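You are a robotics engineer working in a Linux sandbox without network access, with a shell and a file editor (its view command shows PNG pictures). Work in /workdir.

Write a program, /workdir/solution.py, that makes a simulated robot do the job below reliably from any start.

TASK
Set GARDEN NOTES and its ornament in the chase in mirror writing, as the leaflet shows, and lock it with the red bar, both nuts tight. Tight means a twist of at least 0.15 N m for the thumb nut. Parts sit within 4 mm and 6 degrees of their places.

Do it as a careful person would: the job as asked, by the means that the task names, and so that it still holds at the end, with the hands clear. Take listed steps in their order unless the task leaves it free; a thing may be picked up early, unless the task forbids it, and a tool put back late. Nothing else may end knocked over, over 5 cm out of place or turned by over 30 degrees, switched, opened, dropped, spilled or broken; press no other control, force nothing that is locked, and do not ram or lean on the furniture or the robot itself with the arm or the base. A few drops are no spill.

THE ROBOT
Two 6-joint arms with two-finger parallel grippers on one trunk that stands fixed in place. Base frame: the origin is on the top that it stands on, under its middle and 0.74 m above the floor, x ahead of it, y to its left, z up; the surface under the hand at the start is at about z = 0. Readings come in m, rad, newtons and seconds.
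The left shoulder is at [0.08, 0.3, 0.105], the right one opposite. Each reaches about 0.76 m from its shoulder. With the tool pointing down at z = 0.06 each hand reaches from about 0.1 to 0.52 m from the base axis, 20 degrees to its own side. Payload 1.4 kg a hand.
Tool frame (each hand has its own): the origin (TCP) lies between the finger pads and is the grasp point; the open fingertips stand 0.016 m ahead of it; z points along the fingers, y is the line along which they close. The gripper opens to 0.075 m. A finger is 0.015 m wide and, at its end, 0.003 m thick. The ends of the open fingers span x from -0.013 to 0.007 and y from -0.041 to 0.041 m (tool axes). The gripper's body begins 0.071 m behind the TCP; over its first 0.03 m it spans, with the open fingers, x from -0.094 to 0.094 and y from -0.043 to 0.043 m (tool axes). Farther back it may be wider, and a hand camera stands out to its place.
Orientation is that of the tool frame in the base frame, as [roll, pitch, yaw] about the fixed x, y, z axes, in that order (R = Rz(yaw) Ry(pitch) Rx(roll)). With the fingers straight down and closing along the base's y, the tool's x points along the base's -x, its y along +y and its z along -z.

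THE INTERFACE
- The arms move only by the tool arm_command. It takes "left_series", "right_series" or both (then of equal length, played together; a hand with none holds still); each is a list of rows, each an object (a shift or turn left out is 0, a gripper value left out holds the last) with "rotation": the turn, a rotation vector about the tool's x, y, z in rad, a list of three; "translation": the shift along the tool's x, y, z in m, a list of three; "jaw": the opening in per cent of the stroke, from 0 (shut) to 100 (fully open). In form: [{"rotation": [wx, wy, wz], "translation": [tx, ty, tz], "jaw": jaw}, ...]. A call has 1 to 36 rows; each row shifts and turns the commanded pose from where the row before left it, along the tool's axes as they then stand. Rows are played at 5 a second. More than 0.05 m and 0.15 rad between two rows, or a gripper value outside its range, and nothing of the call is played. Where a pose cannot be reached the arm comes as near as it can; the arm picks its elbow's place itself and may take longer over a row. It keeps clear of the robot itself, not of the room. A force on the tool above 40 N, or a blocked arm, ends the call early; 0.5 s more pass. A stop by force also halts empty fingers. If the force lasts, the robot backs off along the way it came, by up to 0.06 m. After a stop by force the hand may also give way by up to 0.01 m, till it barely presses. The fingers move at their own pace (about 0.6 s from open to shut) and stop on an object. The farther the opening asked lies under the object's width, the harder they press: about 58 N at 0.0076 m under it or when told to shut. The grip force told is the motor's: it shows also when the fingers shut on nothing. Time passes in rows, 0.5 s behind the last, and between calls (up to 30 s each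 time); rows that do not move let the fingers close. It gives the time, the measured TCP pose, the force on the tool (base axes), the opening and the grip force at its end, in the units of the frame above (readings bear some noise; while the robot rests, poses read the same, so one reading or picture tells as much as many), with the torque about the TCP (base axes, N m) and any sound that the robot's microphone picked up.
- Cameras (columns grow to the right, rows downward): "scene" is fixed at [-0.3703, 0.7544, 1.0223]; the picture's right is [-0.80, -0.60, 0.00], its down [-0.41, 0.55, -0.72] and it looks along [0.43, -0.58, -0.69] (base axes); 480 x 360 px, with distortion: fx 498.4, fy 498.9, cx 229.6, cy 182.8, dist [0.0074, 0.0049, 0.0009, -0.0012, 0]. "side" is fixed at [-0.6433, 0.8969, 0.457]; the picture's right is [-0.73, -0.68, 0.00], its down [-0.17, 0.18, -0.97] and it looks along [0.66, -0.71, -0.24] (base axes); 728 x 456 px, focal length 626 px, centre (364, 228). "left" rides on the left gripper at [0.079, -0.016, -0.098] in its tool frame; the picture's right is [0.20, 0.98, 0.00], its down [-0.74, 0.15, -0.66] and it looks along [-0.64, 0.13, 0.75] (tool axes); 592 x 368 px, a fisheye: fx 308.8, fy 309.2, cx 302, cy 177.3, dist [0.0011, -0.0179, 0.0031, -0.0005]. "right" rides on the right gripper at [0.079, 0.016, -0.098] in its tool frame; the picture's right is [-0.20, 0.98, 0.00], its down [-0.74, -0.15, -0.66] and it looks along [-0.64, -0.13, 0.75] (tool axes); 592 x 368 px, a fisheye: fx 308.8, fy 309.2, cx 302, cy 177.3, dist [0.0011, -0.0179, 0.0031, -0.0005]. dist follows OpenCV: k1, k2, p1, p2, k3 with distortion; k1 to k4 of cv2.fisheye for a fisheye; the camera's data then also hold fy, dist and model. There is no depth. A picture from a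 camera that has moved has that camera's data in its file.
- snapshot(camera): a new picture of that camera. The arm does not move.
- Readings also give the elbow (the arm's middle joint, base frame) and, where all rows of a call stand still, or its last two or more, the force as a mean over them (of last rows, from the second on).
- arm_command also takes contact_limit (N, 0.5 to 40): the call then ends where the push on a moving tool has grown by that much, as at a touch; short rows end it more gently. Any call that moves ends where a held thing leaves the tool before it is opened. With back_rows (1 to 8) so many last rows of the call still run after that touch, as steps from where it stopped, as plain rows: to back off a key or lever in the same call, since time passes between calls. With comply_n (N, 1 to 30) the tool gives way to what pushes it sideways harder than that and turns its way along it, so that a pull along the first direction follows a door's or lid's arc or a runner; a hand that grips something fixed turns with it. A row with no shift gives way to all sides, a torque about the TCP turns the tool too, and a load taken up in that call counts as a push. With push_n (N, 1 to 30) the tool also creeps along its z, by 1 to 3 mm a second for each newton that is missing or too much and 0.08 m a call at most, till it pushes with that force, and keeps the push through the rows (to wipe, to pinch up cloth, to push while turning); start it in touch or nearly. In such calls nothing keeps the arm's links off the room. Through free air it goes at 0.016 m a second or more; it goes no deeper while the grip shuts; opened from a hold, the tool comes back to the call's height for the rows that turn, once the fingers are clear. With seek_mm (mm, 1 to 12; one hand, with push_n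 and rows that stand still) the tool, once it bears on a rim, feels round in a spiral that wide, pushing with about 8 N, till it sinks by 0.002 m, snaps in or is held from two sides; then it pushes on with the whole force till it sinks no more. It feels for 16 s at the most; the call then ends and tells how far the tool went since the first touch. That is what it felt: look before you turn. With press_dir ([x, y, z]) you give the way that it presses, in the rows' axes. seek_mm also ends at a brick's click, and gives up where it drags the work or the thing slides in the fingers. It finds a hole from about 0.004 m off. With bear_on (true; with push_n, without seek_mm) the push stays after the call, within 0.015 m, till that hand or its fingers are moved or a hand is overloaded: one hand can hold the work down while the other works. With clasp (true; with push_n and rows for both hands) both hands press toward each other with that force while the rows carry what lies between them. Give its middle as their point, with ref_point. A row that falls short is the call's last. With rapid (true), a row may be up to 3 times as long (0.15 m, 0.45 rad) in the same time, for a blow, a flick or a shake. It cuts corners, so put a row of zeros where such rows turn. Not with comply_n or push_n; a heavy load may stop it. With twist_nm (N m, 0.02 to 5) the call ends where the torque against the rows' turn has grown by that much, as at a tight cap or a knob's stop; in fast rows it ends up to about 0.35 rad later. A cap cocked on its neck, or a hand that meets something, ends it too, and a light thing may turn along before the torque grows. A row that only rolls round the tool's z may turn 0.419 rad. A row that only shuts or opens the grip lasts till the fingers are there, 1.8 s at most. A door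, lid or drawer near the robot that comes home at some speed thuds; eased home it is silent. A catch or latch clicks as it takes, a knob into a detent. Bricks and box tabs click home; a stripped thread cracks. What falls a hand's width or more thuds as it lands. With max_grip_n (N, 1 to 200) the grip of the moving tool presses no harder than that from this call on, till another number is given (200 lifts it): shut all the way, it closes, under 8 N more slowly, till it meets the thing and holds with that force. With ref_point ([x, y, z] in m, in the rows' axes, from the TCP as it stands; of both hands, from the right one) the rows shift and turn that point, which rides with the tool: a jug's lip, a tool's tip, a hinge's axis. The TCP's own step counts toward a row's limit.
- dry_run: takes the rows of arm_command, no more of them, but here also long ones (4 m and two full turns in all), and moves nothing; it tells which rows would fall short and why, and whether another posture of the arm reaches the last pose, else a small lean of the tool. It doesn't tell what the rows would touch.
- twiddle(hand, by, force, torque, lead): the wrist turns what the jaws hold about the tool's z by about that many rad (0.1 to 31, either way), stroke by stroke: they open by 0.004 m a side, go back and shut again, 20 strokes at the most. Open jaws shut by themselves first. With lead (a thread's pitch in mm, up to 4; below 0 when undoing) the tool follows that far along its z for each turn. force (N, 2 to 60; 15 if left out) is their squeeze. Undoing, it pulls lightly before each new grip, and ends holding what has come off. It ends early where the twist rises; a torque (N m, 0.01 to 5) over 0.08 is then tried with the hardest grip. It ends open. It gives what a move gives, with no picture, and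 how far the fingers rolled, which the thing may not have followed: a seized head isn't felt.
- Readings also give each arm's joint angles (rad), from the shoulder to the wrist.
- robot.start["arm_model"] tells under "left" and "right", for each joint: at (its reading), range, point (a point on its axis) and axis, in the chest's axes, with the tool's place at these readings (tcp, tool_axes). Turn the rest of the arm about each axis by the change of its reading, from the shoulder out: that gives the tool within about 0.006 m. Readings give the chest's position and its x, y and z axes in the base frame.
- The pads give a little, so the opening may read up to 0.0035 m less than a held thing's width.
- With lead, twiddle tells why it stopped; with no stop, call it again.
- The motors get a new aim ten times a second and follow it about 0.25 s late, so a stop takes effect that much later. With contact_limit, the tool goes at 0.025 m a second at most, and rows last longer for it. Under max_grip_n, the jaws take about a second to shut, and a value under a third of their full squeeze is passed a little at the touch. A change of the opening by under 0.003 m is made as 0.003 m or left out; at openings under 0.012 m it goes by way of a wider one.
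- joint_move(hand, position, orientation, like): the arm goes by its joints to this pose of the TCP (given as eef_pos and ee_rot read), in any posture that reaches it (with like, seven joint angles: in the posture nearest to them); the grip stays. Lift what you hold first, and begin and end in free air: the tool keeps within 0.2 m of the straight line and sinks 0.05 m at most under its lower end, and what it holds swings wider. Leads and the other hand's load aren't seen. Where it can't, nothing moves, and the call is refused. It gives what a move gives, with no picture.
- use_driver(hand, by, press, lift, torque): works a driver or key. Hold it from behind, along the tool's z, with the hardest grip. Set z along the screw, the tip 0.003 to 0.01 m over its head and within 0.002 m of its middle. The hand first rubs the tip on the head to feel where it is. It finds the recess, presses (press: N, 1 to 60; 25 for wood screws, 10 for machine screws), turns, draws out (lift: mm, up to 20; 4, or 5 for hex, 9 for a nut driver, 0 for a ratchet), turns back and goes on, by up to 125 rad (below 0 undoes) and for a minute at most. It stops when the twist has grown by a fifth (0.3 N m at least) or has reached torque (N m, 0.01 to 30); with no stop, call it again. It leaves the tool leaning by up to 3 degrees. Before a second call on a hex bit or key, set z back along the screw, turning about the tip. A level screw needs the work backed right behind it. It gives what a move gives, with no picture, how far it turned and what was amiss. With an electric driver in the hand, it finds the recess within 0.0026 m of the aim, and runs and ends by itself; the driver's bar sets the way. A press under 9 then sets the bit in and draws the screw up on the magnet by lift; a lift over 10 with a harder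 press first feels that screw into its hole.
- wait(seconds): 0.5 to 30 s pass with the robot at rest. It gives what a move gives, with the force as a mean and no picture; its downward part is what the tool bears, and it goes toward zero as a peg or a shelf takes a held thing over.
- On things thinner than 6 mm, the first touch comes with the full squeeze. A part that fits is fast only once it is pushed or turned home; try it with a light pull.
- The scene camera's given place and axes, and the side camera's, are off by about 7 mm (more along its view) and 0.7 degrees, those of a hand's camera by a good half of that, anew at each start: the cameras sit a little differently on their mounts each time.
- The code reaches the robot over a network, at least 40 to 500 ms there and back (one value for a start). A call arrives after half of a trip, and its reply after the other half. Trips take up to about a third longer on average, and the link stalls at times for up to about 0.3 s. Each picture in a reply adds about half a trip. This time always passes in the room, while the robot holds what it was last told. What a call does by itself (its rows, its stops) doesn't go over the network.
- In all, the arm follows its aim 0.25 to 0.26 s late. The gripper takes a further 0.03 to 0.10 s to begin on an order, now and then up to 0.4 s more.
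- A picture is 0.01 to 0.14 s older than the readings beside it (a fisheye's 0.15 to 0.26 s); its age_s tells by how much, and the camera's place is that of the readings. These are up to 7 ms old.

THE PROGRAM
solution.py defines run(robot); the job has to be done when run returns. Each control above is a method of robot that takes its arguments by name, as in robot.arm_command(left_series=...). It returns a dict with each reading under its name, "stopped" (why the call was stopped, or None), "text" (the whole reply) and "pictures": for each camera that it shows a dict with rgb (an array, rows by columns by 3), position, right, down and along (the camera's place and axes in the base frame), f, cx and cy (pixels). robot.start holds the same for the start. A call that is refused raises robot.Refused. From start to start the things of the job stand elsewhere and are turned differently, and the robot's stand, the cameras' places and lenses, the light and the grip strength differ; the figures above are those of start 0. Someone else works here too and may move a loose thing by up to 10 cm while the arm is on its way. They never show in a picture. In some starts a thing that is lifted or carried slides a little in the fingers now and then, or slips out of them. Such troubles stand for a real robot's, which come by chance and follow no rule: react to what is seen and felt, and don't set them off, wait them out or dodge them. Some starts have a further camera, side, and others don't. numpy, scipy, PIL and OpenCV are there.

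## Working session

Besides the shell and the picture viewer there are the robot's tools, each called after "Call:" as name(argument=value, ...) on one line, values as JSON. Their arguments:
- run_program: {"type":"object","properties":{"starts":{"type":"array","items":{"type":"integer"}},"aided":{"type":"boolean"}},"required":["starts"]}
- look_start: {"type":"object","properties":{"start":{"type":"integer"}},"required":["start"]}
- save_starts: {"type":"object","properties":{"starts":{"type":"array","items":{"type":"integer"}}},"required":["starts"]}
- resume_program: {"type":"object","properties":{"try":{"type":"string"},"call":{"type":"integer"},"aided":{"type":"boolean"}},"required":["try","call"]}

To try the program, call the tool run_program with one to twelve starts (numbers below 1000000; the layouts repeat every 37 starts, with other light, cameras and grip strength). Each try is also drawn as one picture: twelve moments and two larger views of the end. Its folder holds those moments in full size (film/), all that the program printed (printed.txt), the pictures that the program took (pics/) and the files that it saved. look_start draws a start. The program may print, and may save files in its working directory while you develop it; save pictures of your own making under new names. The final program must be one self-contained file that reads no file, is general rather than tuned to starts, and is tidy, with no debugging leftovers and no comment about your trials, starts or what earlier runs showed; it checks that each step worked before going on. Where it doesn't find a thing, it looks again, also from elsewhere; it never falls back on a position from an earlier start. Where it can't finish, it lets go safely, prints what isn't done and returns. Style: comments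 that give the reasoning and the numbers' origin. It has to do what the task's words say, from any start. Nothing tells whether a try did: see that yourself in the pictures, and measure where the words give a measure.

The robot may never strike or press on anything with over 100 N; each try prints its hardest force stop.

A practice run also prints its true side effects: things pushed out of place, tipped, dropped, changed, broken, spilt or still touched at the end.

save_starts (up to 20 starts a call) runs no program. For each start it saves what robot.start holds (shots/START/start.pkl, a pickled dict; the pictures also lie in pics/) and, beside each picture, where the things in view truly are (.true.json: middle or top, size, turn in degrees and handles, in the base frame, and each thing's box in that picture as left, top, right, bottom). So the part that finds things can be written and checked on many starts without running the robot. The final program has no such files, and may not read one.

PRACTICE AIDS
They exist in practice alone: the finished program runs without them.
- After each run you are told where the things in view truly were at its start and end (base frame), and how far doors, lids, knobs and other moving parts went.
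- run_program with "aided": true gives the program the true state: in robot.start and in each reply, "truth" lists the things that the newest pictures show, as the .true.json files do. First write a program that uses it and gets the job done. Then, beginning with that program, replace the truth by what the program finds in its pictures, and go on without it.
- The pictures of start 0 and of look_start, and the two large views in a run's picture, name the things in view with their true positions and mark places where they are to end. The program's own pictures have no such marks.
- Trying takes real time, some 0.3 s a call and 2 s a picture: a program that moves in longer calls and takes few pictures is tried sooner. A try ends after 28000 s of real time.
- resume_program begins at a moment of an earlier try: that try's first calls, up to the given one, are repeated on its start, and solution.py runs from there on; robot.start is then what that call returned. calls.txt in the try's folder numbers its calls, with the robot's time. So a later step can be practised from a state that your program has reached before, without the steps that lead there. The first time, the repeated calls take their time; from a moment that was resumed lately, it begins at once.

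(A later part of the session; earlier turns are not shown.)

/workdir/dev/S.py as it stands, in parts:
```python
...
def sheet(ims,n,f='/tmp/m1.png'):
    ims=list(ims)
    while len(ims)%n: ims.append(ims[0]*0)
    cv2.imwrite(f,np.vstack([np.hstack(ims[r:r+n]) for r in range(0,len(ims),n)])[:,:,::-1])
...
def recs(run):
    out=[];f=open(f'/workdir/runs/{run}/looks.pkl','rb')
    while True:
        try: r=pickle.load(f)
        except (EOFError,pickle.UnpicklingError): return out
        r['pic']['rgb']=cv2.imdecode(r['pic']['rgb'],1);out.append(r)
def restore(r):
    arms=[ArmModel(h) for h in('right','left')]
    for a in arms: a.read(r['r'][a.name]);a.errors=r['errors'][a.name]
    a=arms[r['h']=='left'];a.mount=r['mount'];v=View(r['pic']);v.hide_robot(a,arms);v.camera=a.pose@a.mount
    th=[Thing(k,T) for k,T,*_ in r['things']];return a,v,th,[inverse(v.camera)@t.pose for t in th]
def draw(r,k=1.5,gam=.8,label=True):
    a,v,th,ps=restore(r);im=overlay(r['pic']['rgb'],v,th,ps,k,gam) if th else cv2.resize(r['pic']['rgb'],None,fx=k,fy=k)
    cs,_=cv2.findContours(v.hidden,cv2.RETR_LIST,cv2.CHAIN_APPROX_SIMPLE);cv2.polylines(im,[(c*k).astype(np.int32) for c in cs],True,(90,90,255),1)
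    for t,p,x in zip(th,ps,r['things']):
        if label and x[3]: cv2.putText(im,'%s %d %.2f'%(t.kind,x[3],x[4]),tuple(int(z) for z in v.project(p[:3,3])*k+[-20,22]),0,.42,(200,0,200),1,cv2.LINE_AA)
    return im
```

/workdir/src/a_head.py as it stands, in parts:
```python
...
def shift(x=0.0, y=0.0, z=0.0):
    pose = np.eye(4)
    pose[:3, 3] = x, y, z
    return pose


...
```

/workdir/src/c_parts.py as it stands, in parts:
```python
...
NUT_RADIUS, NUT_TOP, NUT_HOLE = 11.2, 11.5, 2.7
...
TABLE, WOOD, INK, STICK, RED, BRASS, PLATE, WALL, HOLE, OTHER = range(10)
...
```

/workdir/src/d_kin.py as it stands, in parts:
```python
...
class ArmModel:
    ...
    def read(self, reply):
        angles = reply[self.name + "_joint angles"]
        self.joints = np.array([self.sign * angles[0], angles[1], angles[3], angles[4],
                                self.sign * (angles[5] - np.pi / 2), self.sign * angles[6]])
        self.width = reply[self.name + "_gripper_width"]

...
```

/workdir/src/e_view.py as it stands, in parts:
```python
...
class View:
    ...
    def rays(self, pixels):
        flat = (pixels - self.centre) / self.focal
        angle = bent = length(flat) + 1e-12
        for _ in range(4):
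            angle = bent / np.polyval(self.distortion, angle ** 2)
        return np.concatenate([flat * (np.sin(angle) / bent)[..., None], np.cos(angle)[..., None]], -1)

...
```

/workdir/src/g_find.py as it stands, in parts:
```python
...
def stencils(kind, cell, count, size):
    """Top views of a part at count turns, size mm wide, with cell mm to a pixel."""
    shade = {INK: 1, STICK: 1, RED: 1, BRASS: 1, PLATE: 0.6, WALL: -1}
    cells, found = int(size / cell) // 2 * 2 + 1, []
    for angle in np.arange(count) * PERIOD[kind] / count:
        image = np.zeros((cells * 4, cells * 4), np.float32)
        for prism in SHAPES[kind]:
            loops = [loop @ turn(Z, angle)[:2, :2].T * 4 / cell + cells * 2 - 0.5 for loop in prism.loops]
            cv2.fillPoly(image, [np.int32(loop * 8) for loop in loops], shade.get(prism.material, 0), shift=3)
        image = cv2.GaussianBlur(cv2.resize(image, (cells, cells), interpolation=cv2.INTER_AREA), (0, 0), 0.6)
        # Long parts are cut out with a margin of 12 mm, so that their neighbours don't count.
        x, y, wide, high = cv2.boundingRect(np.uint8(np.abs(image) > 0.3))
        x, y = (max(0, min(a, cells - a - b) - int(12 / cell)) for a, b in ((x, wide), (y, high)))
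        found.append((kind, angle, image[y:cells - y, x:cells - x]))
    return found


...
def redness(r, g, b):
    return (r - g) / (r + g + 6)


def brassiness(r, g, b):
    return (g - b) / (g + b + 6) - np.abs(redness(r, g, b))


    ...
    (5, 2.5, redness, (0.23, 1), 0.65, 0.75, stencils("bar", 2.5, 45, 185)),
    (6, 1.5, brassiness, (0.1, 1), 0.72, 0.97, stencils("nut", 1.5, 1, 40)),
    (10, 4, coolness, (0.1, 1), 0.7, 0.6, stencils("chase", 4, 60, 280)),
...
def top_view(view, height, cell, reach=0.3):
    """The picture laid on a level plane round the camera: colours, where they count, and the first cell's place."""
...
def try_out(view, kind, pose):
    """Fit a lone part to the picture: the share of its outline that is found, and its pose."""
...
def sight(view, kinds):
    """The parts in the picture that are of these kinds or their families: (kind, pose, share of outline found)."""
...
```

```bash
cd /workdir; cat src/h_move.py src/i_look.py; cat dev/S.py dev/xlib.py dev/x3.py dev/x4.py dev/build.sh
```

```text
# ---------------------------------------------------------------- moving

# How far each joint rests from its aim through friction, as its readings show.
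DEAD_BAND = np.array([2, 5, 5, 9.5, 4.5, 9]) * 1e-3


class Arm(ArmModel):
    """Moves a hand to true poses."""

    def __init__(self, name, robot):
        super().__init__(name)
        self.robot, self.reply = robot, robot.start
        self.read(robot.start)
        self.aim = self.motor_pose(self.joints)

    def motor_pose(self, joints):
        return self.foot @ chain(joints)[-1]

    def take(self, reply):
        self.reply = reply
        self.read(reply)
        if reply["stopped"]:
            self.aim = self.motor_pose(self.joints)
        return reply["stopped"]

    def play(self, aims, jaw=None, rest=0, **options):
        """Send the motors through these poses, one to a row. Returns why they stopped early, or None."""
        aims = list(aims)
        aims += [aims[-1] if aims else self.aim] * rest
        for first in range(0, len(aims), 36):
            rows = []
            for aim in aims[first:first + 36]:
                step = step_of(inverse(self.aim) @ aim)
                rows.append({"translation": step[:3].tolist(), "rotation": step[3:].tolist()})
                self.aim = aim
            if jaw is not None:
                rows[0]["jaw"] = float(np.clip(jaw / STROKE * 100, 0, 100))
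            stopped = self.take(self.robot.arm_command(**{self.name + "_series": rows}, **options))
            if stopped:
                return stopped
        return None

    def motors_for(self, tool):
        joints = self.joints_for(tool)
        if joints is None:
            raise Trouble(f"the {self.name} hand can't reach there")
        return self.motor_pose(joints)

    def glide(self, *tools, pace=0.02, **options):
        """Go straight from one true pose to the next."""
        aims = [self.aim]
        for tool in tools:
            aims += line(aims[-1], self.motors_for(tool), pace)
        return self.play(aims[1:], **options)

    def settle(self, tool, pace=0.02, strength=2.5, **options):
        """Go there and shake the joints ever less, which leaves each in the middle of its friction's dead band."""
        aim = self.motors_for(tool)
        joints = self.joints_for(tool)
        shakes = [self.motor_pose(joints + DEAD_BAND * size * (-1) ** i)
                  for i, size in enumerate(np.linspace(strength, 0.6, int(strength * 5)))]
        return self.play(line(self.aim, aim, pace) + shakes + [aim], **options)

    def swing(self, joints, pace=0.03, **options):
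        """Go by the joints, so that none passes a limit, with the height changing evenly."""
        start = solve_joints(inverse(self.foot) @ self.aim)
        heights = self.aim[Z, 3], self.motor_pose(joints)[Z, 3]
        for count in itertools.count(1):
            aims = [self.motor_pose(start + (joints - start) * share) for share in np.arange(count + 1) / count]
            for aim, height in zip(aims, np.linspace(*heights, count + 1)):
                aim[Z, 3] = height
            if all(len(line(a, b, pace)) == 1 for a, b in zip(aims, aims[1:])):
                return self.play(aims[1:], **options)


def line(start, end, pace):
    """Poses from start to end in steps of at most pace, and of 3.5 rad for each metre of it."""
    step = step_of(inverse(start) @ end)
    count = int(max(length(step[:3]), length(step[3:]) / 3.5) / pace) + 1
    return [start @ pose_of(step * (i + 1) / count) for i in range(count)]


# ---------------------------------------------------------------- looking

def footprint(kind, pose, margin=0.0):
    prism = SHAPES[kind][0]
    x, y = prism.high[:2] + margin
    return apply(pose, np.c_[rectangle(-x, x, -y, y), np.zeros(4)])[:, :2]


def overlap(a, b):
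    return cv2.intersectConvexConvex(np.float32(a * 1000), np.float32(b * 1000))[0] > 1


class Scene(World):
    """The tracked world, and how pictures add parts to it and take them out."""

    def __init__(self, robot):
        self.robot = robot
        super().__init__([Arm(name, robot) for name in ("right", "left")])
        self.set = []

    def loose(self, kind=None):
        return [t for t in self.things if t not in self.set and t.parent not in self.arms and kind in (None, t.kind)]

    def look(self, arm, search=(), reaches=(6, 4, 2)):
        """Take a picture and track; search it for these kinds, and for any that are not where they were."""
        view = View(self.robot.snapshot(camera=arm.name)["pictures"][arm.name])
        self.age_slack(arm)
        view.hide_robot(arm, self.arms)
        view.camera = arm.pose @ arm.mount
        sighted = sight(view, search)
        self.absorb(arm, view, sighted, reaches)
        gone = [t for t in self.loose() if t.shown > 0.6 * t.outline and t.support < 0.3]
        for thing in gone:
            self.remove(thing)
        if gone:
            self.absorb(arm, view, sight(view, {t.kind for t in gone}), reaches)
        return view

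    def absorb(self, arm, view, sighted, reaches):
        """Update from a picture, and take in the sighted parts that are new."""
        sightings, new = [], []
        for kind, pose, share in sighted:
            point = np.array([0, 0, SHAPES[kind][-1].high[Z]])
            seen = apply(pose, point)
            pixel = view.project(apply(inverse(view.camera), seen))
            eye = view.camera[:3, 3]
            place = eye + (seen - eye) * (point[Z] - eye[Z]) / (seen[Z] - eye[Z])
            known = [t for t in self.things if t.kind == kind and length(t.pose[:2, 3] - place[:2]) < 0.04
                     and abs(wrap(yaw_of(t.pose) - yaw_of(pose), min(PERIOD[kind], np.pi))) < 20 * DEG]
            if not known and share > 0.62:
                known = [Thing(kind, shift(*place[:2]) @ turn(Z, yaw_of(pose)))]
                self.add(known[0], lying(0.03, 0.1))
                new += known
            if known:
                sightings.append((min(known, key=lambda t: length(t.pose[:2, 3] - place[:2])), point, pixel))
        self.update(arm, view, reaches, sightings)
        for thing in new:
            if not thing.confirmed:
                self.remove(thing)


import glob,pickle,sys,time,os
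os.environ.setdefault('OMP_NUM_THREADS','1');os.environ.setdefault('OPENBLAS_NUM_THREADS','1')
for f in sorted(glob.glob('/workdir/src/*.py')): exec(compile(open(f).read(),f,'exec'))
np.set_printoptions(precision=1,suppress=True,linewidth=200)
KIND={'type chase':'chase','spacing stick':'stick','leaf block':'leaf','red clamp bar':'bar'}
def kind_of(t): return KIND.get(t['name']) or t['name'][7].upper()
def tpose(t): return shift(*t['centre'][:2],0)@turn(Z,t['yaw']*DEG)
def sheet(ims,n,f='/tmp/m1.png'):
    ims=list(ims)
    while len(ims)%n: ims.append(ims[0]*0)
    cv2.imwrite(f,np.vstack([np.hstack(ims[r:r+n]) for r in range(0,len(ims),n)])[:,:,::-1])
def overlay(rgb,view,things,poses,k=2,gam=1):
    im=cv2.resize((255*(rgb/255.)**gam).astype(np.uint8),None,fx=k,fy=k,interpolation=cv2.INTER_CUBIC)
    e=Edges(view,things,poses,2)
    if len(e.pixels):
        for u,a,b in zip(e.pixels,e.offsets,e.steepness): cv2.circle(im,tuple(np.round((u*k+(k-1)/2)*4).astype(int)),3,(0,255,0) if abs(a)<1 and b>.04 else (0,0,255),-1,shift=2)
    return im
U6=np.r_[[1e3]*3,[57.3]*3]
def recs(run):
    out=[];f=open(f'/workdir/runs/{run}/looks.pkl','rb')
    while True:
        try: r=pickle.load(f)
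        except (EOFError,pickle.UnpicklingError): return out
        r['pic']['rgb']=cv2.imdecode(r['pic']['rgb'],1);out.append(r)
def restore(r):
    arms=[ArmModel(h) for h in('right','left')]
    for a in arms: a.read(r['r'][a.name]);a.errors=r['errors'][a.name]
    a=arms[r['h']=='left'];a.mount=r['mount'];v=View(r['pic']);v.hide_robot(a,arms);v.camera=a.pose@a.mount
    th=[Thing(k,T) for k,T,*_ in r['things']];return a,v,th,[inverse(v.camera)@t.pose for t in th]
def draw(r,k=1.5,gam=.8,label=True):
    a,v,th,ps=restore(r);im=overlay(r['pic']['rgb'],v,th,ps,k,gam) if th else cv2.resize(r['pic']['rgb'],None,fx=k,fy=k)
    cs,_=cv2.findContours(v.hidden,cv2.RETR_LIST,cv2.CHAIN_APPROX_SIMPLE);cv2.polylines(im,[(c*k).astype(np.int32) for c in cs],True,(90,90,255),1)
    for t,p,x in zip(th,ps,r['things']):
        if label and x[3]: cv2.putText(im,'%s %d %.2f'%(t.kind,x[3],x[4]),tuple(int(z) for z in v.project(p[:3,3])*k+[-20,22]),0,.42,(200,0,200),1,cv2.LINE_AA)
    return im
import pickle,time
np.set_printoptions(precision=1,suppress=True,linewidth=200)
U6=np.r_[[1e3]*3,[57.3]*3]
KIND={'type chase':'chase','spacing stick':'stick','leaf block':'leaf','red clamp bar':'bar'}
def kind_of(t): return KIND.get(t['name']) or t['name'][7].upper()
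def tpose(t): return shift(*t['centre'][:2],0)@turn(Z,t['yaw']*DEG)
def jpath(arm,q1,pace=.035):
    q0=solve_joints(inverse(arm.foot)@arm.aim);A=[arm.motor_pose(q0+(q1-q0)*t) for t in np.linspace(0,1,9)]
    d=max(max(length(s[:3]),length(s[3:])/3.5) for s in(step_of(inverse(a)@b) for a,b in zip(A,A[1:])))*8;n=int(d/pace)+1
    return [arm.motor_pose(q0+(q1-q0)*(i+1)/n) for i in range(n)]
def lag(arm): return (solve_joints(inverse(arm.foot)@arm.aim)-arm.joints)*1e3
def show(tag,arm,goal=None):
    r=arm.reply;h=arm.name;e=step_of(inverse(arm.motor_pose(arm.joints))@(arm.aim if goal is None else goal))*U6
    print(tag,'t',r['time'],'lag',lag(arm),'err',e,'F',r[h+'_contact_force'],r.get(h+'_mean force'),'w',r[h+'_gripper_width'],r[h+'_grasp_force'],r['stopped'] or '')

LOG=[]
_look=Scene.look
def look(self,arm,*a,**k):
    snap=self.robot.snapshot;got={}
    class R:
        def snapshot(_,**kw): got.update(snap(**kw));return got
    robot,self.robot=self.robot,R()
    try: v=_look(self,arm,*a,**k)
    finally: self.robot=robot
    pic=dict(got['pictures'][arm.name]);pic['rgb']=cv2.imencode('.png',pic['rgb'])[1]
    rec=dict(h=arm.name,pic=pic,truth=got.get('truth'),r={a.name:{k:v for k,v in a.reply.items() if k not in('pictures','truth','text')} for a in self.arms},mount=arm.mount,errors={a.name:a.errors.copy() for a in self.arms},tool=arm.pose,
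        things=[(t.kind,t.pose,getattr(t.parent,'name',None) or getattr(t.parent,'kind',None),t.shown,t.support) for t in self.things],tag=TAG[0])
    pickle.dump(rec,open('looks.pkl','ab'));LOG.append(rec);return v
Scene.look=look;TAG=['']
def survey(sc,arm,angles=(0,25,50,70)):
    views=[]
    for a in angles:
        q=np.array([arm.sign*a*DEG,.05,1.58,1.5,-arm.sign*25*DEG,arm.sign*90*DEG]);arm.play(jpath(arm,q),rest=2)
        if a==angles[0]: print('mount',fit_mount(arm,[View(sc.robot.start['pictures'][arm.name]),View(sc.robot.snapshot(camera=arm.name)['pictures'][arm.name])]))
        TAG[0]='survey';sc.look(arm,SHAPES)
    arm.play(jpath(arm,q*[0,1,1,1,1,1]))
def check(sc):
    T=LOG[-1]['truth'] or sc.robot.start.get('truth') or [];out=[]
    for t in sc.things:
        m=[x for x in T if kind_of(x)==t.kind and length(t.pose[:2,3]-x['centre'][:2])<.03]
        out.append(t.kind+(str(np.r_[(t.pose[:2,3]-m[0]['centre'][:2])*1e3,wrap(yaw_of(t.pose)-m[0]['yaw']*DEG,PERIOD[t.kind])/DEG]) if m else str(t.pose[:2,3]*1e3)+'?'))
    print(len(out),' '.join(out))
def seed(sc):
    for t in sc.robot.start['truth']: sc.add(Thing(kind_of(t),tpose(t)),lying(.0004,.006))
def grip(tip,yaw,tilt): return shift(0,0,tip*MM)@turn(Z,yaw)@turn(Y,tilt)@DOWN@shift(0,0,-TIP)
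def up(T,d): return shift(0,0,d*MM)@T
def plan(arm,src,dst,tip,yaws=(0,np.pi)):
    best=[]
    for tilt in sorted(range(-30,31,5),key=abs):
        for y in yaws:
            g=grip(tip,y,tilt*DEG)
            for d in dst:
                if all(q is not None and q[2]>.9 for q in(arm.joints_for(up(T@g,z),.06) for T in (src,d) for z in (0,45))): return g,d
def rel(sc,t,ref):
    return step_of(inverse(ref)@t.pose)*U6
def tru(sc,t,ref=None):
    T=LOG[-1]['truth'] or [];m=sorted([x for x in T if kind_of(x)==t.kind],key=lambda x:length(t.pose[:2,3]-x['centre'][:2]))
    c=[x for x in T if kind_of(x)=='chase']
    if not m: return None
    x=m[0];p=tpose(x) if not c else inverse(tpose(c[0]))@tpose(x)
    return 'chase' if c else 'base',p[:2,3]*1e3,round(yaw_of(p)/DEG),x['tilt'],x['foot_top_z'],(c[0]['centre'][:2],c[0]['yaw']) if c else ''
def pick(sc,arm,t,g,span):
    arm.swing(arm.joints_for(up(t.pose@g,45)),jaw=(span+14)*MM,rest=1);TAG[0]='hover '+t.kind;sc.look(arm)
    arm.settle(up(t.pose@g,SHAPES[t.kind][-1].high[2]*1e3-g[2,3]*1e3+16+5));TAG[0]='near';sc.look(arm);print('near err',step_of(inverse(t.pose@g)@arm.pose)*U6)
    arm.settle(t.pose@g,strength=2);TAG[0]='at';sc.look(arm);print('at err',step_of(inverse(t.pose@g)@arm.pose)*U6)
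    arm.play([],jaw=0,rest=2);show('shut',arm)
    loc=inverse(arm.pose)@t.pose;e=step_of(g@loc);e[[1,3,5]]=0
    sc.put(t,arm,inverse(g)@pose_of(e),[.001,.0004,.001,.01,.02,.01]);l0=t.local
    arm.glide(up(arm.pose,42),rest=1);show('lift',arm);TAG[0]='lifted';sc.look(arm);print('held',e*U6,step_of(g@t.local)*U6,t.shown,'%.2f'%t.support)
def release(sc,arm,t,ch,span,opening=4):
    arm.play([],jaw=(span+opening)*MM,rest=2);show('open',arm);e=inverse(ch.pose)@t.pose
    sc.put(t,ch,shift(*e[:2,3],FLOOR*MM)@turn(Z,yaw_of(e)),lying(.002,.03));sc.set.append(t)
    arm.glide(up(arm.pose,40),rest=1);TAG[0]='released';sc.look(arm);print('PLACED',t.kind,rel(sc,t,ch.pose),t.shown,'%.2f'%t.support,tru(sc,t))

def extra(arm): t=arm.reply['text'];print('   TEXT',t.split('time:')[0][:300],t.split('chest axes')[1][55:].replace('\n',' | ')[:700])
def zof(sc,t,ch): return (inverse(ch.pose)@t.pose)[2,3]*1e3-FLOOR
def run(robot):
    sc=Scene(robot);arm,left=sc.arms;seed(sc)
    left.swing(np.array([0,-.5,2.1,1.5,0,0]))
    survey(sc,arm,(15,40,60));check(sc)
    ch=sc.loose('chase')[0];C=lambda x,y,z=0:ch.pose@shift(x*MM,y*MM,(FLOOR+z)*MM)
    # stick
    t=min(sc.loose('stick'),key=lambda t:t.pose[1,3]);y=HEAD-10.5-6
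    g,d=plan(arm,t.pose,[C(0,y),C(0,y)@turn(Z,np.pi)],5);fl=inverse(C(0,y))@d;print(step_of(g)*U6)
    pick(sc,arm,t,g,21);H=lambda T:T@fl@inverse(t.local)
    arm.swing(arm.joints_for(H(C(0,y,35))),rest=1);TAG[0]='over';sc.look(arm)
    for z in (16,13):
        arm.settle(H(C(0,y,z)));sc.look(arm);print('over',rel(sc,t,C(0,y,z)@fl),step_of(g@t.local)*U6)
    arm.glide(H(C(0,y,-1)),pace=.003,contact_limit=4);show('down',arm);sc.look(arm);print('down',rel(sc,t,C(0,y)@fl))
    o=inverse(ch.pose)@arm.pose;release(sc,arm,t,ch,21)
    arm.glide(ch.pose@shift(0,-.018,.02)@o,jaw=0,rest=3);arm.glide(ch.pose@shift(0,-.018,0.001)@o,rest=1);show('behind',arm)
    for i in range(14):
        arm.glide(ch.pose@shift(0,-.014+i*.0015,0.001)@o);show('push %d %s'%(i,(inverse(ch.pose)@arm.pose)[:3,3]*1e3),arm)
    arm.glide(ch.pose@shift(0,-.012,0.001)@o,ch.pose@shift(0,-.012,0.05)@o,rest=1);sc.loosen(t,lying(.005,.03));sc.loosen(ch,lying(.003,.02));sc.look(arm,reaches=(20,12,6,4,2));print('PUSHED',rel(sc,t,ch.pose),tru(sc,t))
    x=-SIDE;y=HEAD-21-17
    for k in 'NEDRAGSO':
        w=WIDTH[k];c=[(t,plan(arm,t.pose,[C(x+w/2,y)]+[C(x+w/2,y)@turn(Z,np.pi)]*(k in 'NO'),14)) for t in sc.loose(k)];c=[a for a in c if a[1] and a[0].pose[1,3]>-.4]
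        if not c or x+w>SIDE: print('skip',k);continue
        t,(g,d)=c[0];x0=x+w/2;x+=w;fl=inverse(C(x0,y))@d;print('==',k,step_of(g)*U6)
        pick(sc,arm,t,g,34)
        arm.swing(arm.joints_for(H(C(x0+3,y-2.5,35))),rest=1);TAG[0]='over';sc.look(arm)
        arm.settle(H(C(x0+3,y-2.5,27)));sc.look(arm);print('over',rel(sc,t,C(x0+3,y-2.5,27)@fl),step_of(g@t.local)*U6)
        arm.settle(H(C(x0+3,y-2.5,2)),strength=1.6);show('low',arm);TAG[0]='low';sc.look(arm);print('low',rel(sc,t,C(x0+3,y-2.5,2)@fl),step_of(g@t.local)*U6)
        arm.glide(H(C(x0-2,y+1.5,1)),pace=.002,rest=1);show('slid',arm);TAG[0]='slid';sc.loosen(ch,lying(.0005,.003));sc.look(arm);print('slid',rel(sc,t,C(x0,y)@fl),step_of(g@t.local)*U6)
        arm.glide(H(C(x0,y,-1)),pace=.002);show('set',arm);release(sc,arm,t,ch,34);print('want',x0,y)
def run(robot):
    sc=Scene(robot);arm,left=sc.arms;seed(sc)
    left.swing(np.array([0,-.5,2.1,1.5,0,0]))
    survey(sc,arm,(5,25,45,65));check(sc)
    ch=sc.loose('chase')[0];C=lambda x,y,z=0:ch.pose@shift(x*MM,y*MM,(FLOOR+z)*MM);top=STUD_TOP-FLOOR
    t=sc.loose('bar')[0];y=STUD_Y
    g,d=plan(arm,t.pose,[C(0,y),C(0,y)@turn(Z,np.pi)],3);fl=inverse(C(0,y))@d;print(step_of(g)*U6)
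    pick(sc,arm,t,g,24);H=lambda T:T@fl@inverse(t.local)
    arm.swing(arm.joints_for(H(C(0,y,35))),rest=1);TAG[0]='over';sc.look(arm)
    for z in (top+4,top+3):
        arm.settle(H(C(0,y,z)));sc.look(arm);print('over',rel(sc,t,C(0,y,z)@fl),step_of(g@t.local)*U6)
    for z in (0,-2,-4,-6):
        arm.settle(H(C(0,y,top+z)),strength=1.6);show('down %d'%z,arm);sc.loosen(t,[.0003,0,.0003,0,.01,0]);sc.look(arm);print('   ',rel(sc,t,C(0,y,top)@fl),step_of(g@t.local)*U6)
    if zof(sc,t,ch)>top-3:
        arm.play([],rest=3,push_n=6,seek_mm=3);show('seek',arm);extra(arm);sc.loosen(t,[.0003,0,.0003,0,.01,0]);sc.look(arm);print('   ',rel(sc,t,C(0,y,top)@fl),step_of(g@t.local)*U6)
        arm.aim=arm.motor_pose(arm.joints)
    arm.glide(H(C(0,y,10)),pace=.002,contact_limit=6);show('down',arm);sc.look(arm);print('down',rel(sc,t,C(0,y)@fl))
    release(sc,arm,t,ch,24)
    for sx,t in zip((1,-1),sorted(sc.loose('nut'),key=lambda t:t.pose[1,3])):
        x=sx*STUD_X;opts=[]
        def ok(T): q=arm.joints_for(T,.1);return q is not None and q[2]>.9
        for a in range(0,360,15):
            if ok(t.pose@grip(5,a*DEG,0)): opts.append((abs(arm.joints_for(t.pose@grip(5,a*DEG,0))[5]),a))
        if not opts: print('no reach');continue
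        t.local=t.local@turn(Z,min(opts)[1]*DEG);g=grip(5,0,0);pick(sc,arm,t,g,22.4)
        a=min((abs(arm.joints_for(C(x,y,top)@grip(5,a*DEG,0))[5]),a) for a in range(0,360,15) if ok(C(x,y,top)@grip(5,a*DEG,0)))[1];fl=turn(Z,a*DEG)
        arm.swing(arm.joints_for(H(C(x,y,35))),rest=1);TAG[0]='over';sc.look(arm)
        for z in (top+4,top+3):
            arm.settle(H(C(x,y,z)));sc.look(arm);print('over',rel(sc,t,C(x,y,z)@fl),step_of(g@t.local)*U6)
        for z in (0,-2):
            arm.settle(H(C(x,y,top+z)),strength=1.6);show('down %d'%z,arm);extra(arm);sc.look(arm);print('   ',rel(sc,t,C(x,y,top)@fl),step_of(g@t.local)*U6)
        for i in range(4):
            r=robot.twiddle(hand='right',by=(4,20,31,31)[i],force=15,torque=.2,lead=1.);arm.take(r);arm.aim=arm.motor_pose(arm.joints);show('tw',arm);extra(arm)
            if i==0: sc.put(t,ch,shift(x*MM,y*MM,STUD_TOP*MM),[.001,.001,.003,.02,.02,.01]);sc.set.append(t)
            sc.loosen(t,[0,0,.003,0,0,0]);TAG[0]='tw';sc.look(arm,reaches=(12,8,4,2));print('   nut',rel(sc,t,C(x,y,0)),t.support,'tool',step_of(inverse(C(x,y,0)@DOWN)@arm.pose)*U6)
        arm.glide(up(arm.pose,40),rest=1);sc.look(arm)
#!/bin/bash
# usage: build.sh [extra files appended]  -> solution.py
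cd /workdir; cat src/*.py "$@" > solution.py
```

View /workdir/start0/pics/000_scene.png

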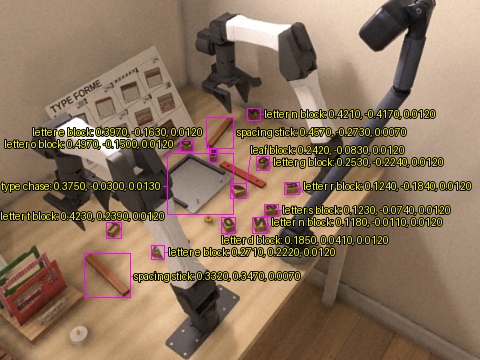

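```bash
cd /workdir; ls runs; cat runs/012_start0/calls.txt | head -60; cat > /tmp/a.py <<'E'
exec(open('/workdir/dev/S.py').read())
R=recs('012_start0')
print([r['tag'] for r in R])
sheet([draw(r,1.3) for r in R[:4]],2)
E
python3 /tmp/a.py
```

```text
003_start5
004_start0
005_start0
006_start0
007_start0
007_start12
007_start30
007_start5
008_start0
008_start2
008_start33
009_start0
010_start0
010_start5
011_start0
012_start0
1 2.5 s arm_command
2 6.1 s arm_command
3 6.3 s snapshot
4 6.7 s snapshot
5 10.2 s arm_command
6 10.3 s snapshot
7 13.7 s arm_command
8 13.8 s snapshot
9 17.4 s arm_command
10 17.6 s snapshot
11 21.6 s arm_command
12 25.8 s arm_command
13 26.0 s snapshot
14 29.8 s arm_command
15 30.0 s snapshot
16 33.3 s arm_command
17 33.5 s snapshot
18 35.1 s arm_command
19 36.6 s arm_command
20 36.8 s snapshot
21 41.1 s arm_command
22 41.3 s snapshot
23 44.9 s arm_command
24 45.1 s snapshot
25 48.8 s arm_command
26 49.0 s snapshot
27 51.8 s arm_command
28 52.0 s snapshot
29 55.0 s arm_command
30 55.2 s snapshot
31 58.0 s arm_command
32 58.2 s snapshot
33 61.0 s arm_command
34 61.2 s snapshot
35 62.5 s arm_command
36 62.6 s snapshot
37 64.0 s arm_command
38 65.5 s arm_command
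39 65.7 s snapshot
['survey', 'survey', 'survey', 'survey', 'hover bar', 'near', 'at', 'lifted', 'over', 'over', 'over', 'over', 'over', 'over', 'over', 'over', 'released']
```

View /tmp/m1.png

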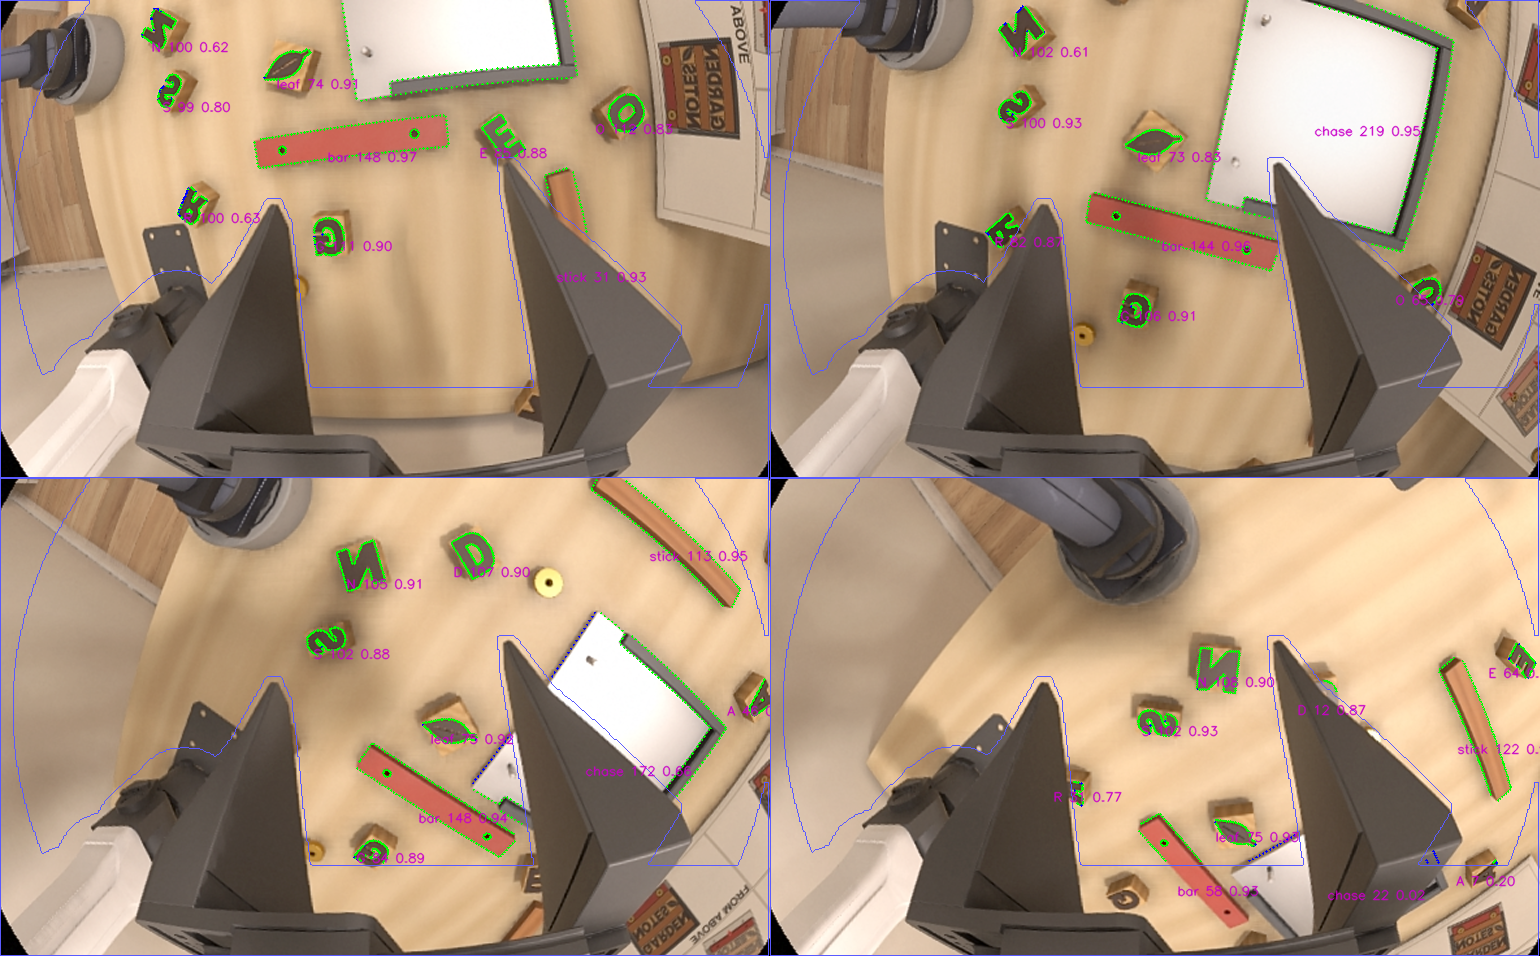

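```bash
cd /workdir; cat > /tmp/a.py <<'E'
exec(open('/workdir/dev/S.py').read())
np.set_printoptions(precision=2)
R=recs('012_start0')
ims=[]
for i,px in ((2,(422,80)),(1,(241,258)),(2,(242,288))):
    a,v,th,ps=restore(R[i]);rgb=R[i]['pic']['rgb']
    c=rgb[px[1]-24:px[1]+24,px[0]-24:px[0]+24];ims.append(cv2.resize(c,None,fx=8,fy=8,interpolation=cv2.INTER_NEAREST))
    print(rgb[px[1]-6,px[0]],v.rgb[px[1]-6,px[0]],v.rgb[px[1]-20,px[0]+10])
    col,good,o=top_view(v,.006,.0015);im=brassiness(*cv2.split(col))*good
    ray=v.camera[:3,:3]@v.rays(np.array(px,float));p=v.camera[:3,3]+ray*(.008-v.camera[2,3])/ray[2];print(p)
    cx,cy=np.rint((p[:2]-o[:2])/.0015).astype(int);ims.append(cv2.cvtColor(cv2.resize(np.uint8(np.clip(cv2.getRectSubPix(np.float32(im),(48,48),(float(cx),float(cy)))*600+128,0,255)),None,fx=8,fy=8,interpolation=cv2.INTER_NEAREST),cv2.COLOR_GRAY2RGB))
    print(try_out(v,'nut',shift(*p[:2]))[0],[(k,s) for k,p,s in sight(v,['nut'])])
sheet(ims,4)
E
python3 /tmp/a.py
```

```text
[255 241 128] [206.66 241.   172.31] [198.55 203.   210.  ]
[0.24 0.06 0.01]
0.8401144883150911 []
[162 112  40] [130.59 112.    54.95] [105.6   98.    90.67]
[ 0.21 -0.28  0.01]
0.6364519500104013 [('nut', np.float64(0.5904060821747319))]
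[154  99  24] [124.81  99.    32.31] [175.05 172.   165.58]
[ 0.21 -0.27  0.01]
0.0 []
```

View /tmp/m1.png

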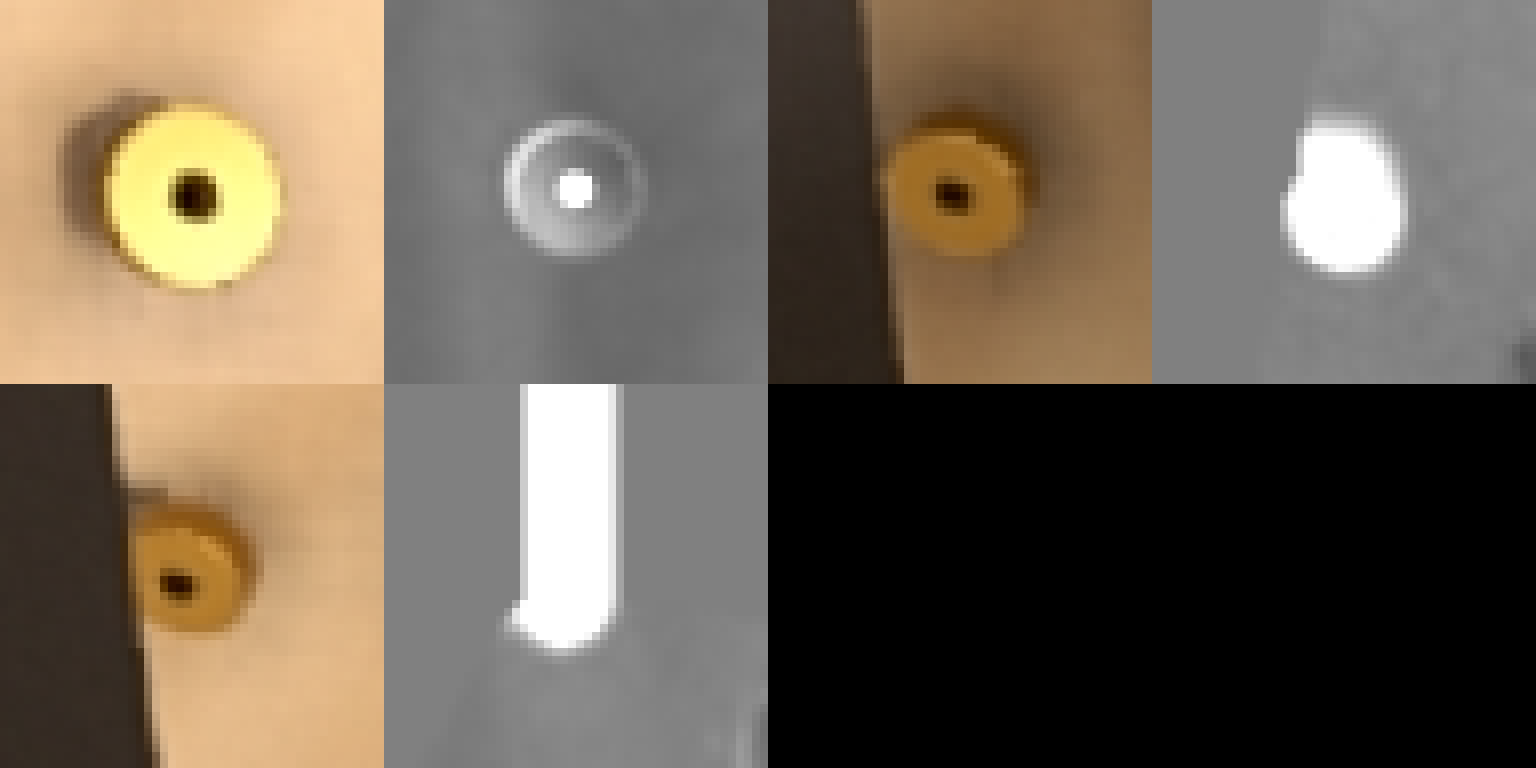

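```bash
cd /workdir; python3 - <<'E'
import re
p='src/g_find.py';s=open(p).read()
s=s.replace("shade = {INK: 1, STICK: 1, RED: 1, BRASS: 1, PLATE: 0.6, WALL: -1}","shade = {INK: 1, STICK: 1, RED: 1, PLATE: 0.6, WALL: -1, HOLE: kind == \"nut\"}")
s=s.replace("shade.get(prism.material, 0), shift=3)","float(shade.get(prism.material, 0)), shift=3)")
s=s.replace('''def brassiness(r, g, b):
    return (g - b) / (g + b + 6) - np.abs(redness(r, g, b))
''','''def hollowness(r, g, b):
    """Brass loses its colour where it shines, so a nut is found by its dark hole."""
    around = cv2.morphologyEx(g, cv2.MORPH_CLOSE, np.ones((11, 11), np.uint8))
    return (around - g) / (around + 12)
''')
s=s.replace('(6, 1.5, brassiness, (0.1, 1), 0.72, 0.97, stencils("nut", 1.5, 1, 40)),','(NUT_TOP, 1, hollowness, (0.25, 1), 0.75, 0.97, stencils("nut", 1, 1, 17)),')
open(p,'w').write(s)
E
cat > /tmp/a.py <<'E'
exec(open('/workdir/dev/S.py').read())
np.set_printoptions(precision=3)
for run in ('010_start0','010_start5','011_start0','012_start0'):
  for i,r in enumerate(recs(run)):
    a,v,th,ps=restore(r);t=time.time();f=sight(v,['nut'])
    if f: print(run,i,r['tag'],[(p[:3,3],round(s,2)) for k,p,s in f],round(time.time()-t,2))
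E
python3 /tmp/a.py
```

```text
010_start0 1 survey [(array([ 0.201, -0.278, -0.005]), np.float64(0.69))] 0.11
010_start0 5 survey [(array([0.24 , 0.056, 0.007]), np.float64(0.88))] 0.08
010_start0 6 survey [(array([0.239, 0.056, 0.003]), np.float64(0.63))] 0.09
010_start0 7 survey [(array([ 0.242,  0.057, -0.002]), np.float64(0.78))] 0.1
010_start0 8 pre [(array([ 0.237,  0.059, -0.003]), np.float64(0.82))] 0.06
010_start0 9 post [(array([ 0.238,  0.058, -0.002]), np.float64(0.79))] 0.07
010_start0 10 pre [(array([ 0.235,  0.062, -0.006]), np.float64(0.58))] 0.06
010_start0 11 post [(array([ 0.235,  0.061, -0.005]), np.float64(0.69))] 0.08
010_start0 12 pre [(array([ 0.238,  0.059, -0.002]), np.float64(0.8))] 0.08
010_start0 13 post [(array([ 0.238,  0.058, -0.002]), np.float64(0.79))] 0.09
010_start0 14 pre [(array([ 0.237,  0.062, -0.006]), np.float64(0.55))] 0.08
010_start0 15 post [(array([ 0.237,  0.063, -0.005]), np.float64(0.7))] 0.07
010_start0 16 pre [(array([ 0.236,  0.061, -0.005]), np.float64(0.54))] 0.07
010_start0 17 post [(array([ 0.236,  0.062, -0.005]), np.float64(0.52))] 0.07
010_start0 18 pre [(array([ 0.236,  0.063, -0.005]), np.float64(0.56))] 0.08
010_start0 20 pre [(array([ 0.237,  0.061, -0.005]), np.float64(0.7))] 0.08
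010_start0 21 post [(array([ 0.238,  0.06 , -0.004]), np.float64(0.79))] 0.07
010_start0 22 pre [(array([ 0.236,  0.063, -0.005]), np.float64(0.6))] 0.06
010_start0 24 pre [(array([ 0.238,  0.062, -0.005]), np.float64(0.78))] 0.08
010_start0 25 post [(array([ 0.238,  0.062, -0.005]), np.float64(0.74))] 0.07
010_start0 26 pre [(array([ 0.237,  0.063, -0.005]), np.float64(0.54))] 0.07
010_start0 28 pre [(array([ 0.237,  0.064, -0.005]), np.float64(0.7))] 0.06
010_start0 30 pre [(array([ 0.239,  0.061, -0.004]), np.float64(0.73))] 0.07
010_start0 31 post [(array([ 0.239,  0.061, -0.004]), np.float64(0.75))] 0.07
010_start0 32 pre [(array([ 0.238,  0.061, -0.004]), np.float64(0.77))] 0.07
010_start0 33 post [(array([ 0.238,  0.061, -0.004]), np.float64(0.75))] 0.07
010_start0 34 pre [(array([ 0.237,  0.063, -0.005]), np.float64(0.57))] 0.08
010_start0 35 post [(array([ 0.237,  0.063, -0.004]), np.float64(0.77))] 0.07
010_start0 36 pre [(array([ 0.238,  0.064, -0.005]), np.float64(0.61))] 0.08
010_start0 37 post [(array([ 0.238,  0.064, -0.005]), np.float64(0.73))] 0.11
010_start0 38 pre [(array([ 0.237,  0.063, -0.004]), np.float64(0.81))] 0.07
010_start0 40 pre [(array([ 0.238,  0.063, -0.005]), np.float64(0.72))] 0.08
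010_start0 41 post [(array([ 0.239,  0.063, -0.004]), np.float64(0.7))] 0.09
010_start0 42 pre [(array([ 0.238,  0.063, -0.004]), np.float64(0.83))] 0.08
010_start0 43 post [(array([ 0.237,  0.063, -0.004]), np.float64(0.76))] 0.09
010_start0 44 pre [(array([ 0.239,  0.064, -0.006]), np.float64(0.62))] 0.07
010_start0 45 post [(array([ 0.239,  0.065, -0.006]), np.float64(0.67))] 0.07
010_start0 46 pre [(array([ 0.238,  0.064, -0.005]), np.float64(0.68))] 0.07
010_start0 47 post [(array([ 0.239,  0.063, -0.003]), np.float64(0.77))] 0.07
010_start0 48 pre [(array([ 0.239,  0.065, -0.005]), np.float64(0.62))] 0.06
010_start0 49 post [(array([ 0.238,  0.065, -0.005]), np.float64(0.59))] 0.06
010_start0 50 pre [(array([ 0.24 ,  0.063, -0.003]), np.float64(0.83))] 0.06
010_start0 52 pre [(array([ 0.238,  0.065, -0.005]), np.float64(0.64))] 0.07
010_start0 53 post [(array([ 0.238,  0.065, -0.005]), np.float64(0.76))] 0.06
010_start0 54 pre [(array([ 0.238,  0.065, -0.005]), np.float64(0.67))] 0.06
010_start5 3 survey [(array([ 0.143,  0.172, -0.005]), np.float64(0.85))] 0.09
010_start5 4 survey [(array([ 0.135,  0.17 , -0.005]), np.float64(0.73))] 0.08
010_start5 5 survey [(array([ 0.135,  0.171, -0.006]), np.float64(0.86))] 0.09
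011_start0 1 survey [(array([0.243, 0.054, 0.007]), np.float64(0.86))] 0.1
011_start0 17 over [(array([ 0.239,  0.058, -0.004]), np.float64(0.8))] 0.08
011_start0 21 released [(array([ 0.238,  0.058, -0.004]), np.float64(0.78))] 0.11
011_start0 26 over [(array([ 0.237,  0.059, -0.005]), np.float64(0.67))] 0.06
012_start0 1 survey [(array([ 0.204, -0.278, -0.005]), np.float64(0.62))] 0.1
012_start0 2 survey [(array([0.241, 0.053, 0.013]), np.float64(0.83))] 0.1
012_start0 4 hover bar [(array([ 0.207, -0.279, -0.006]), np.float64(0.67))] 0.08
012_start0 5 near [(array([ 0.206, -0.279, -0.004]), np.float64(0.73))] 0.09
012_start0 7 lifted [(array([ 0.206, -0.278, -0.004]), np.float64(0.65))] 0.08
012_start0 8 over [(array([ 0.241,  0.062, -0.005]), np.float64(0.59))] 0.05
012_start0 9 over [(array([ 0.24 ,  0.063, -0.006]), np.float64(0.71))] 0.06
012_start0 10 over [(array([ 0.241,  0.062, -0.005]), np.float64(0.72))] 0.06
012_start0 11 over [(array([ 0.241,  0.062, -0.006]), np.float64(0.73))] 0.06
012_start0 12 over [(array([ 0.241,  0.062, -0.005]), np.float64(0.62))] 0.06
012_start0 13 over [(array([ 0.241,  0.063, -0.006]), np.float64(0.68))] 0.07
012_start0 14 over [(array([ 0.241,  0.064, -0.006]), np.float64(0.6))] 0.1
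012_start0 15 over [(array([ 0.241,  0.062, -0.005]), np.float64(0.67))] 0.07
012_start0 16 released [(array([ 0.241,  0.062, -0.007]), np.float64(0.64))] 0.07
```

```bash
cd /workdir; sed -i 's/share > 0.62/share > 0.58/' src/i_look.py; dev/build.sh dev/xlib.py dev/x4.py
```

```text
(no output)
```

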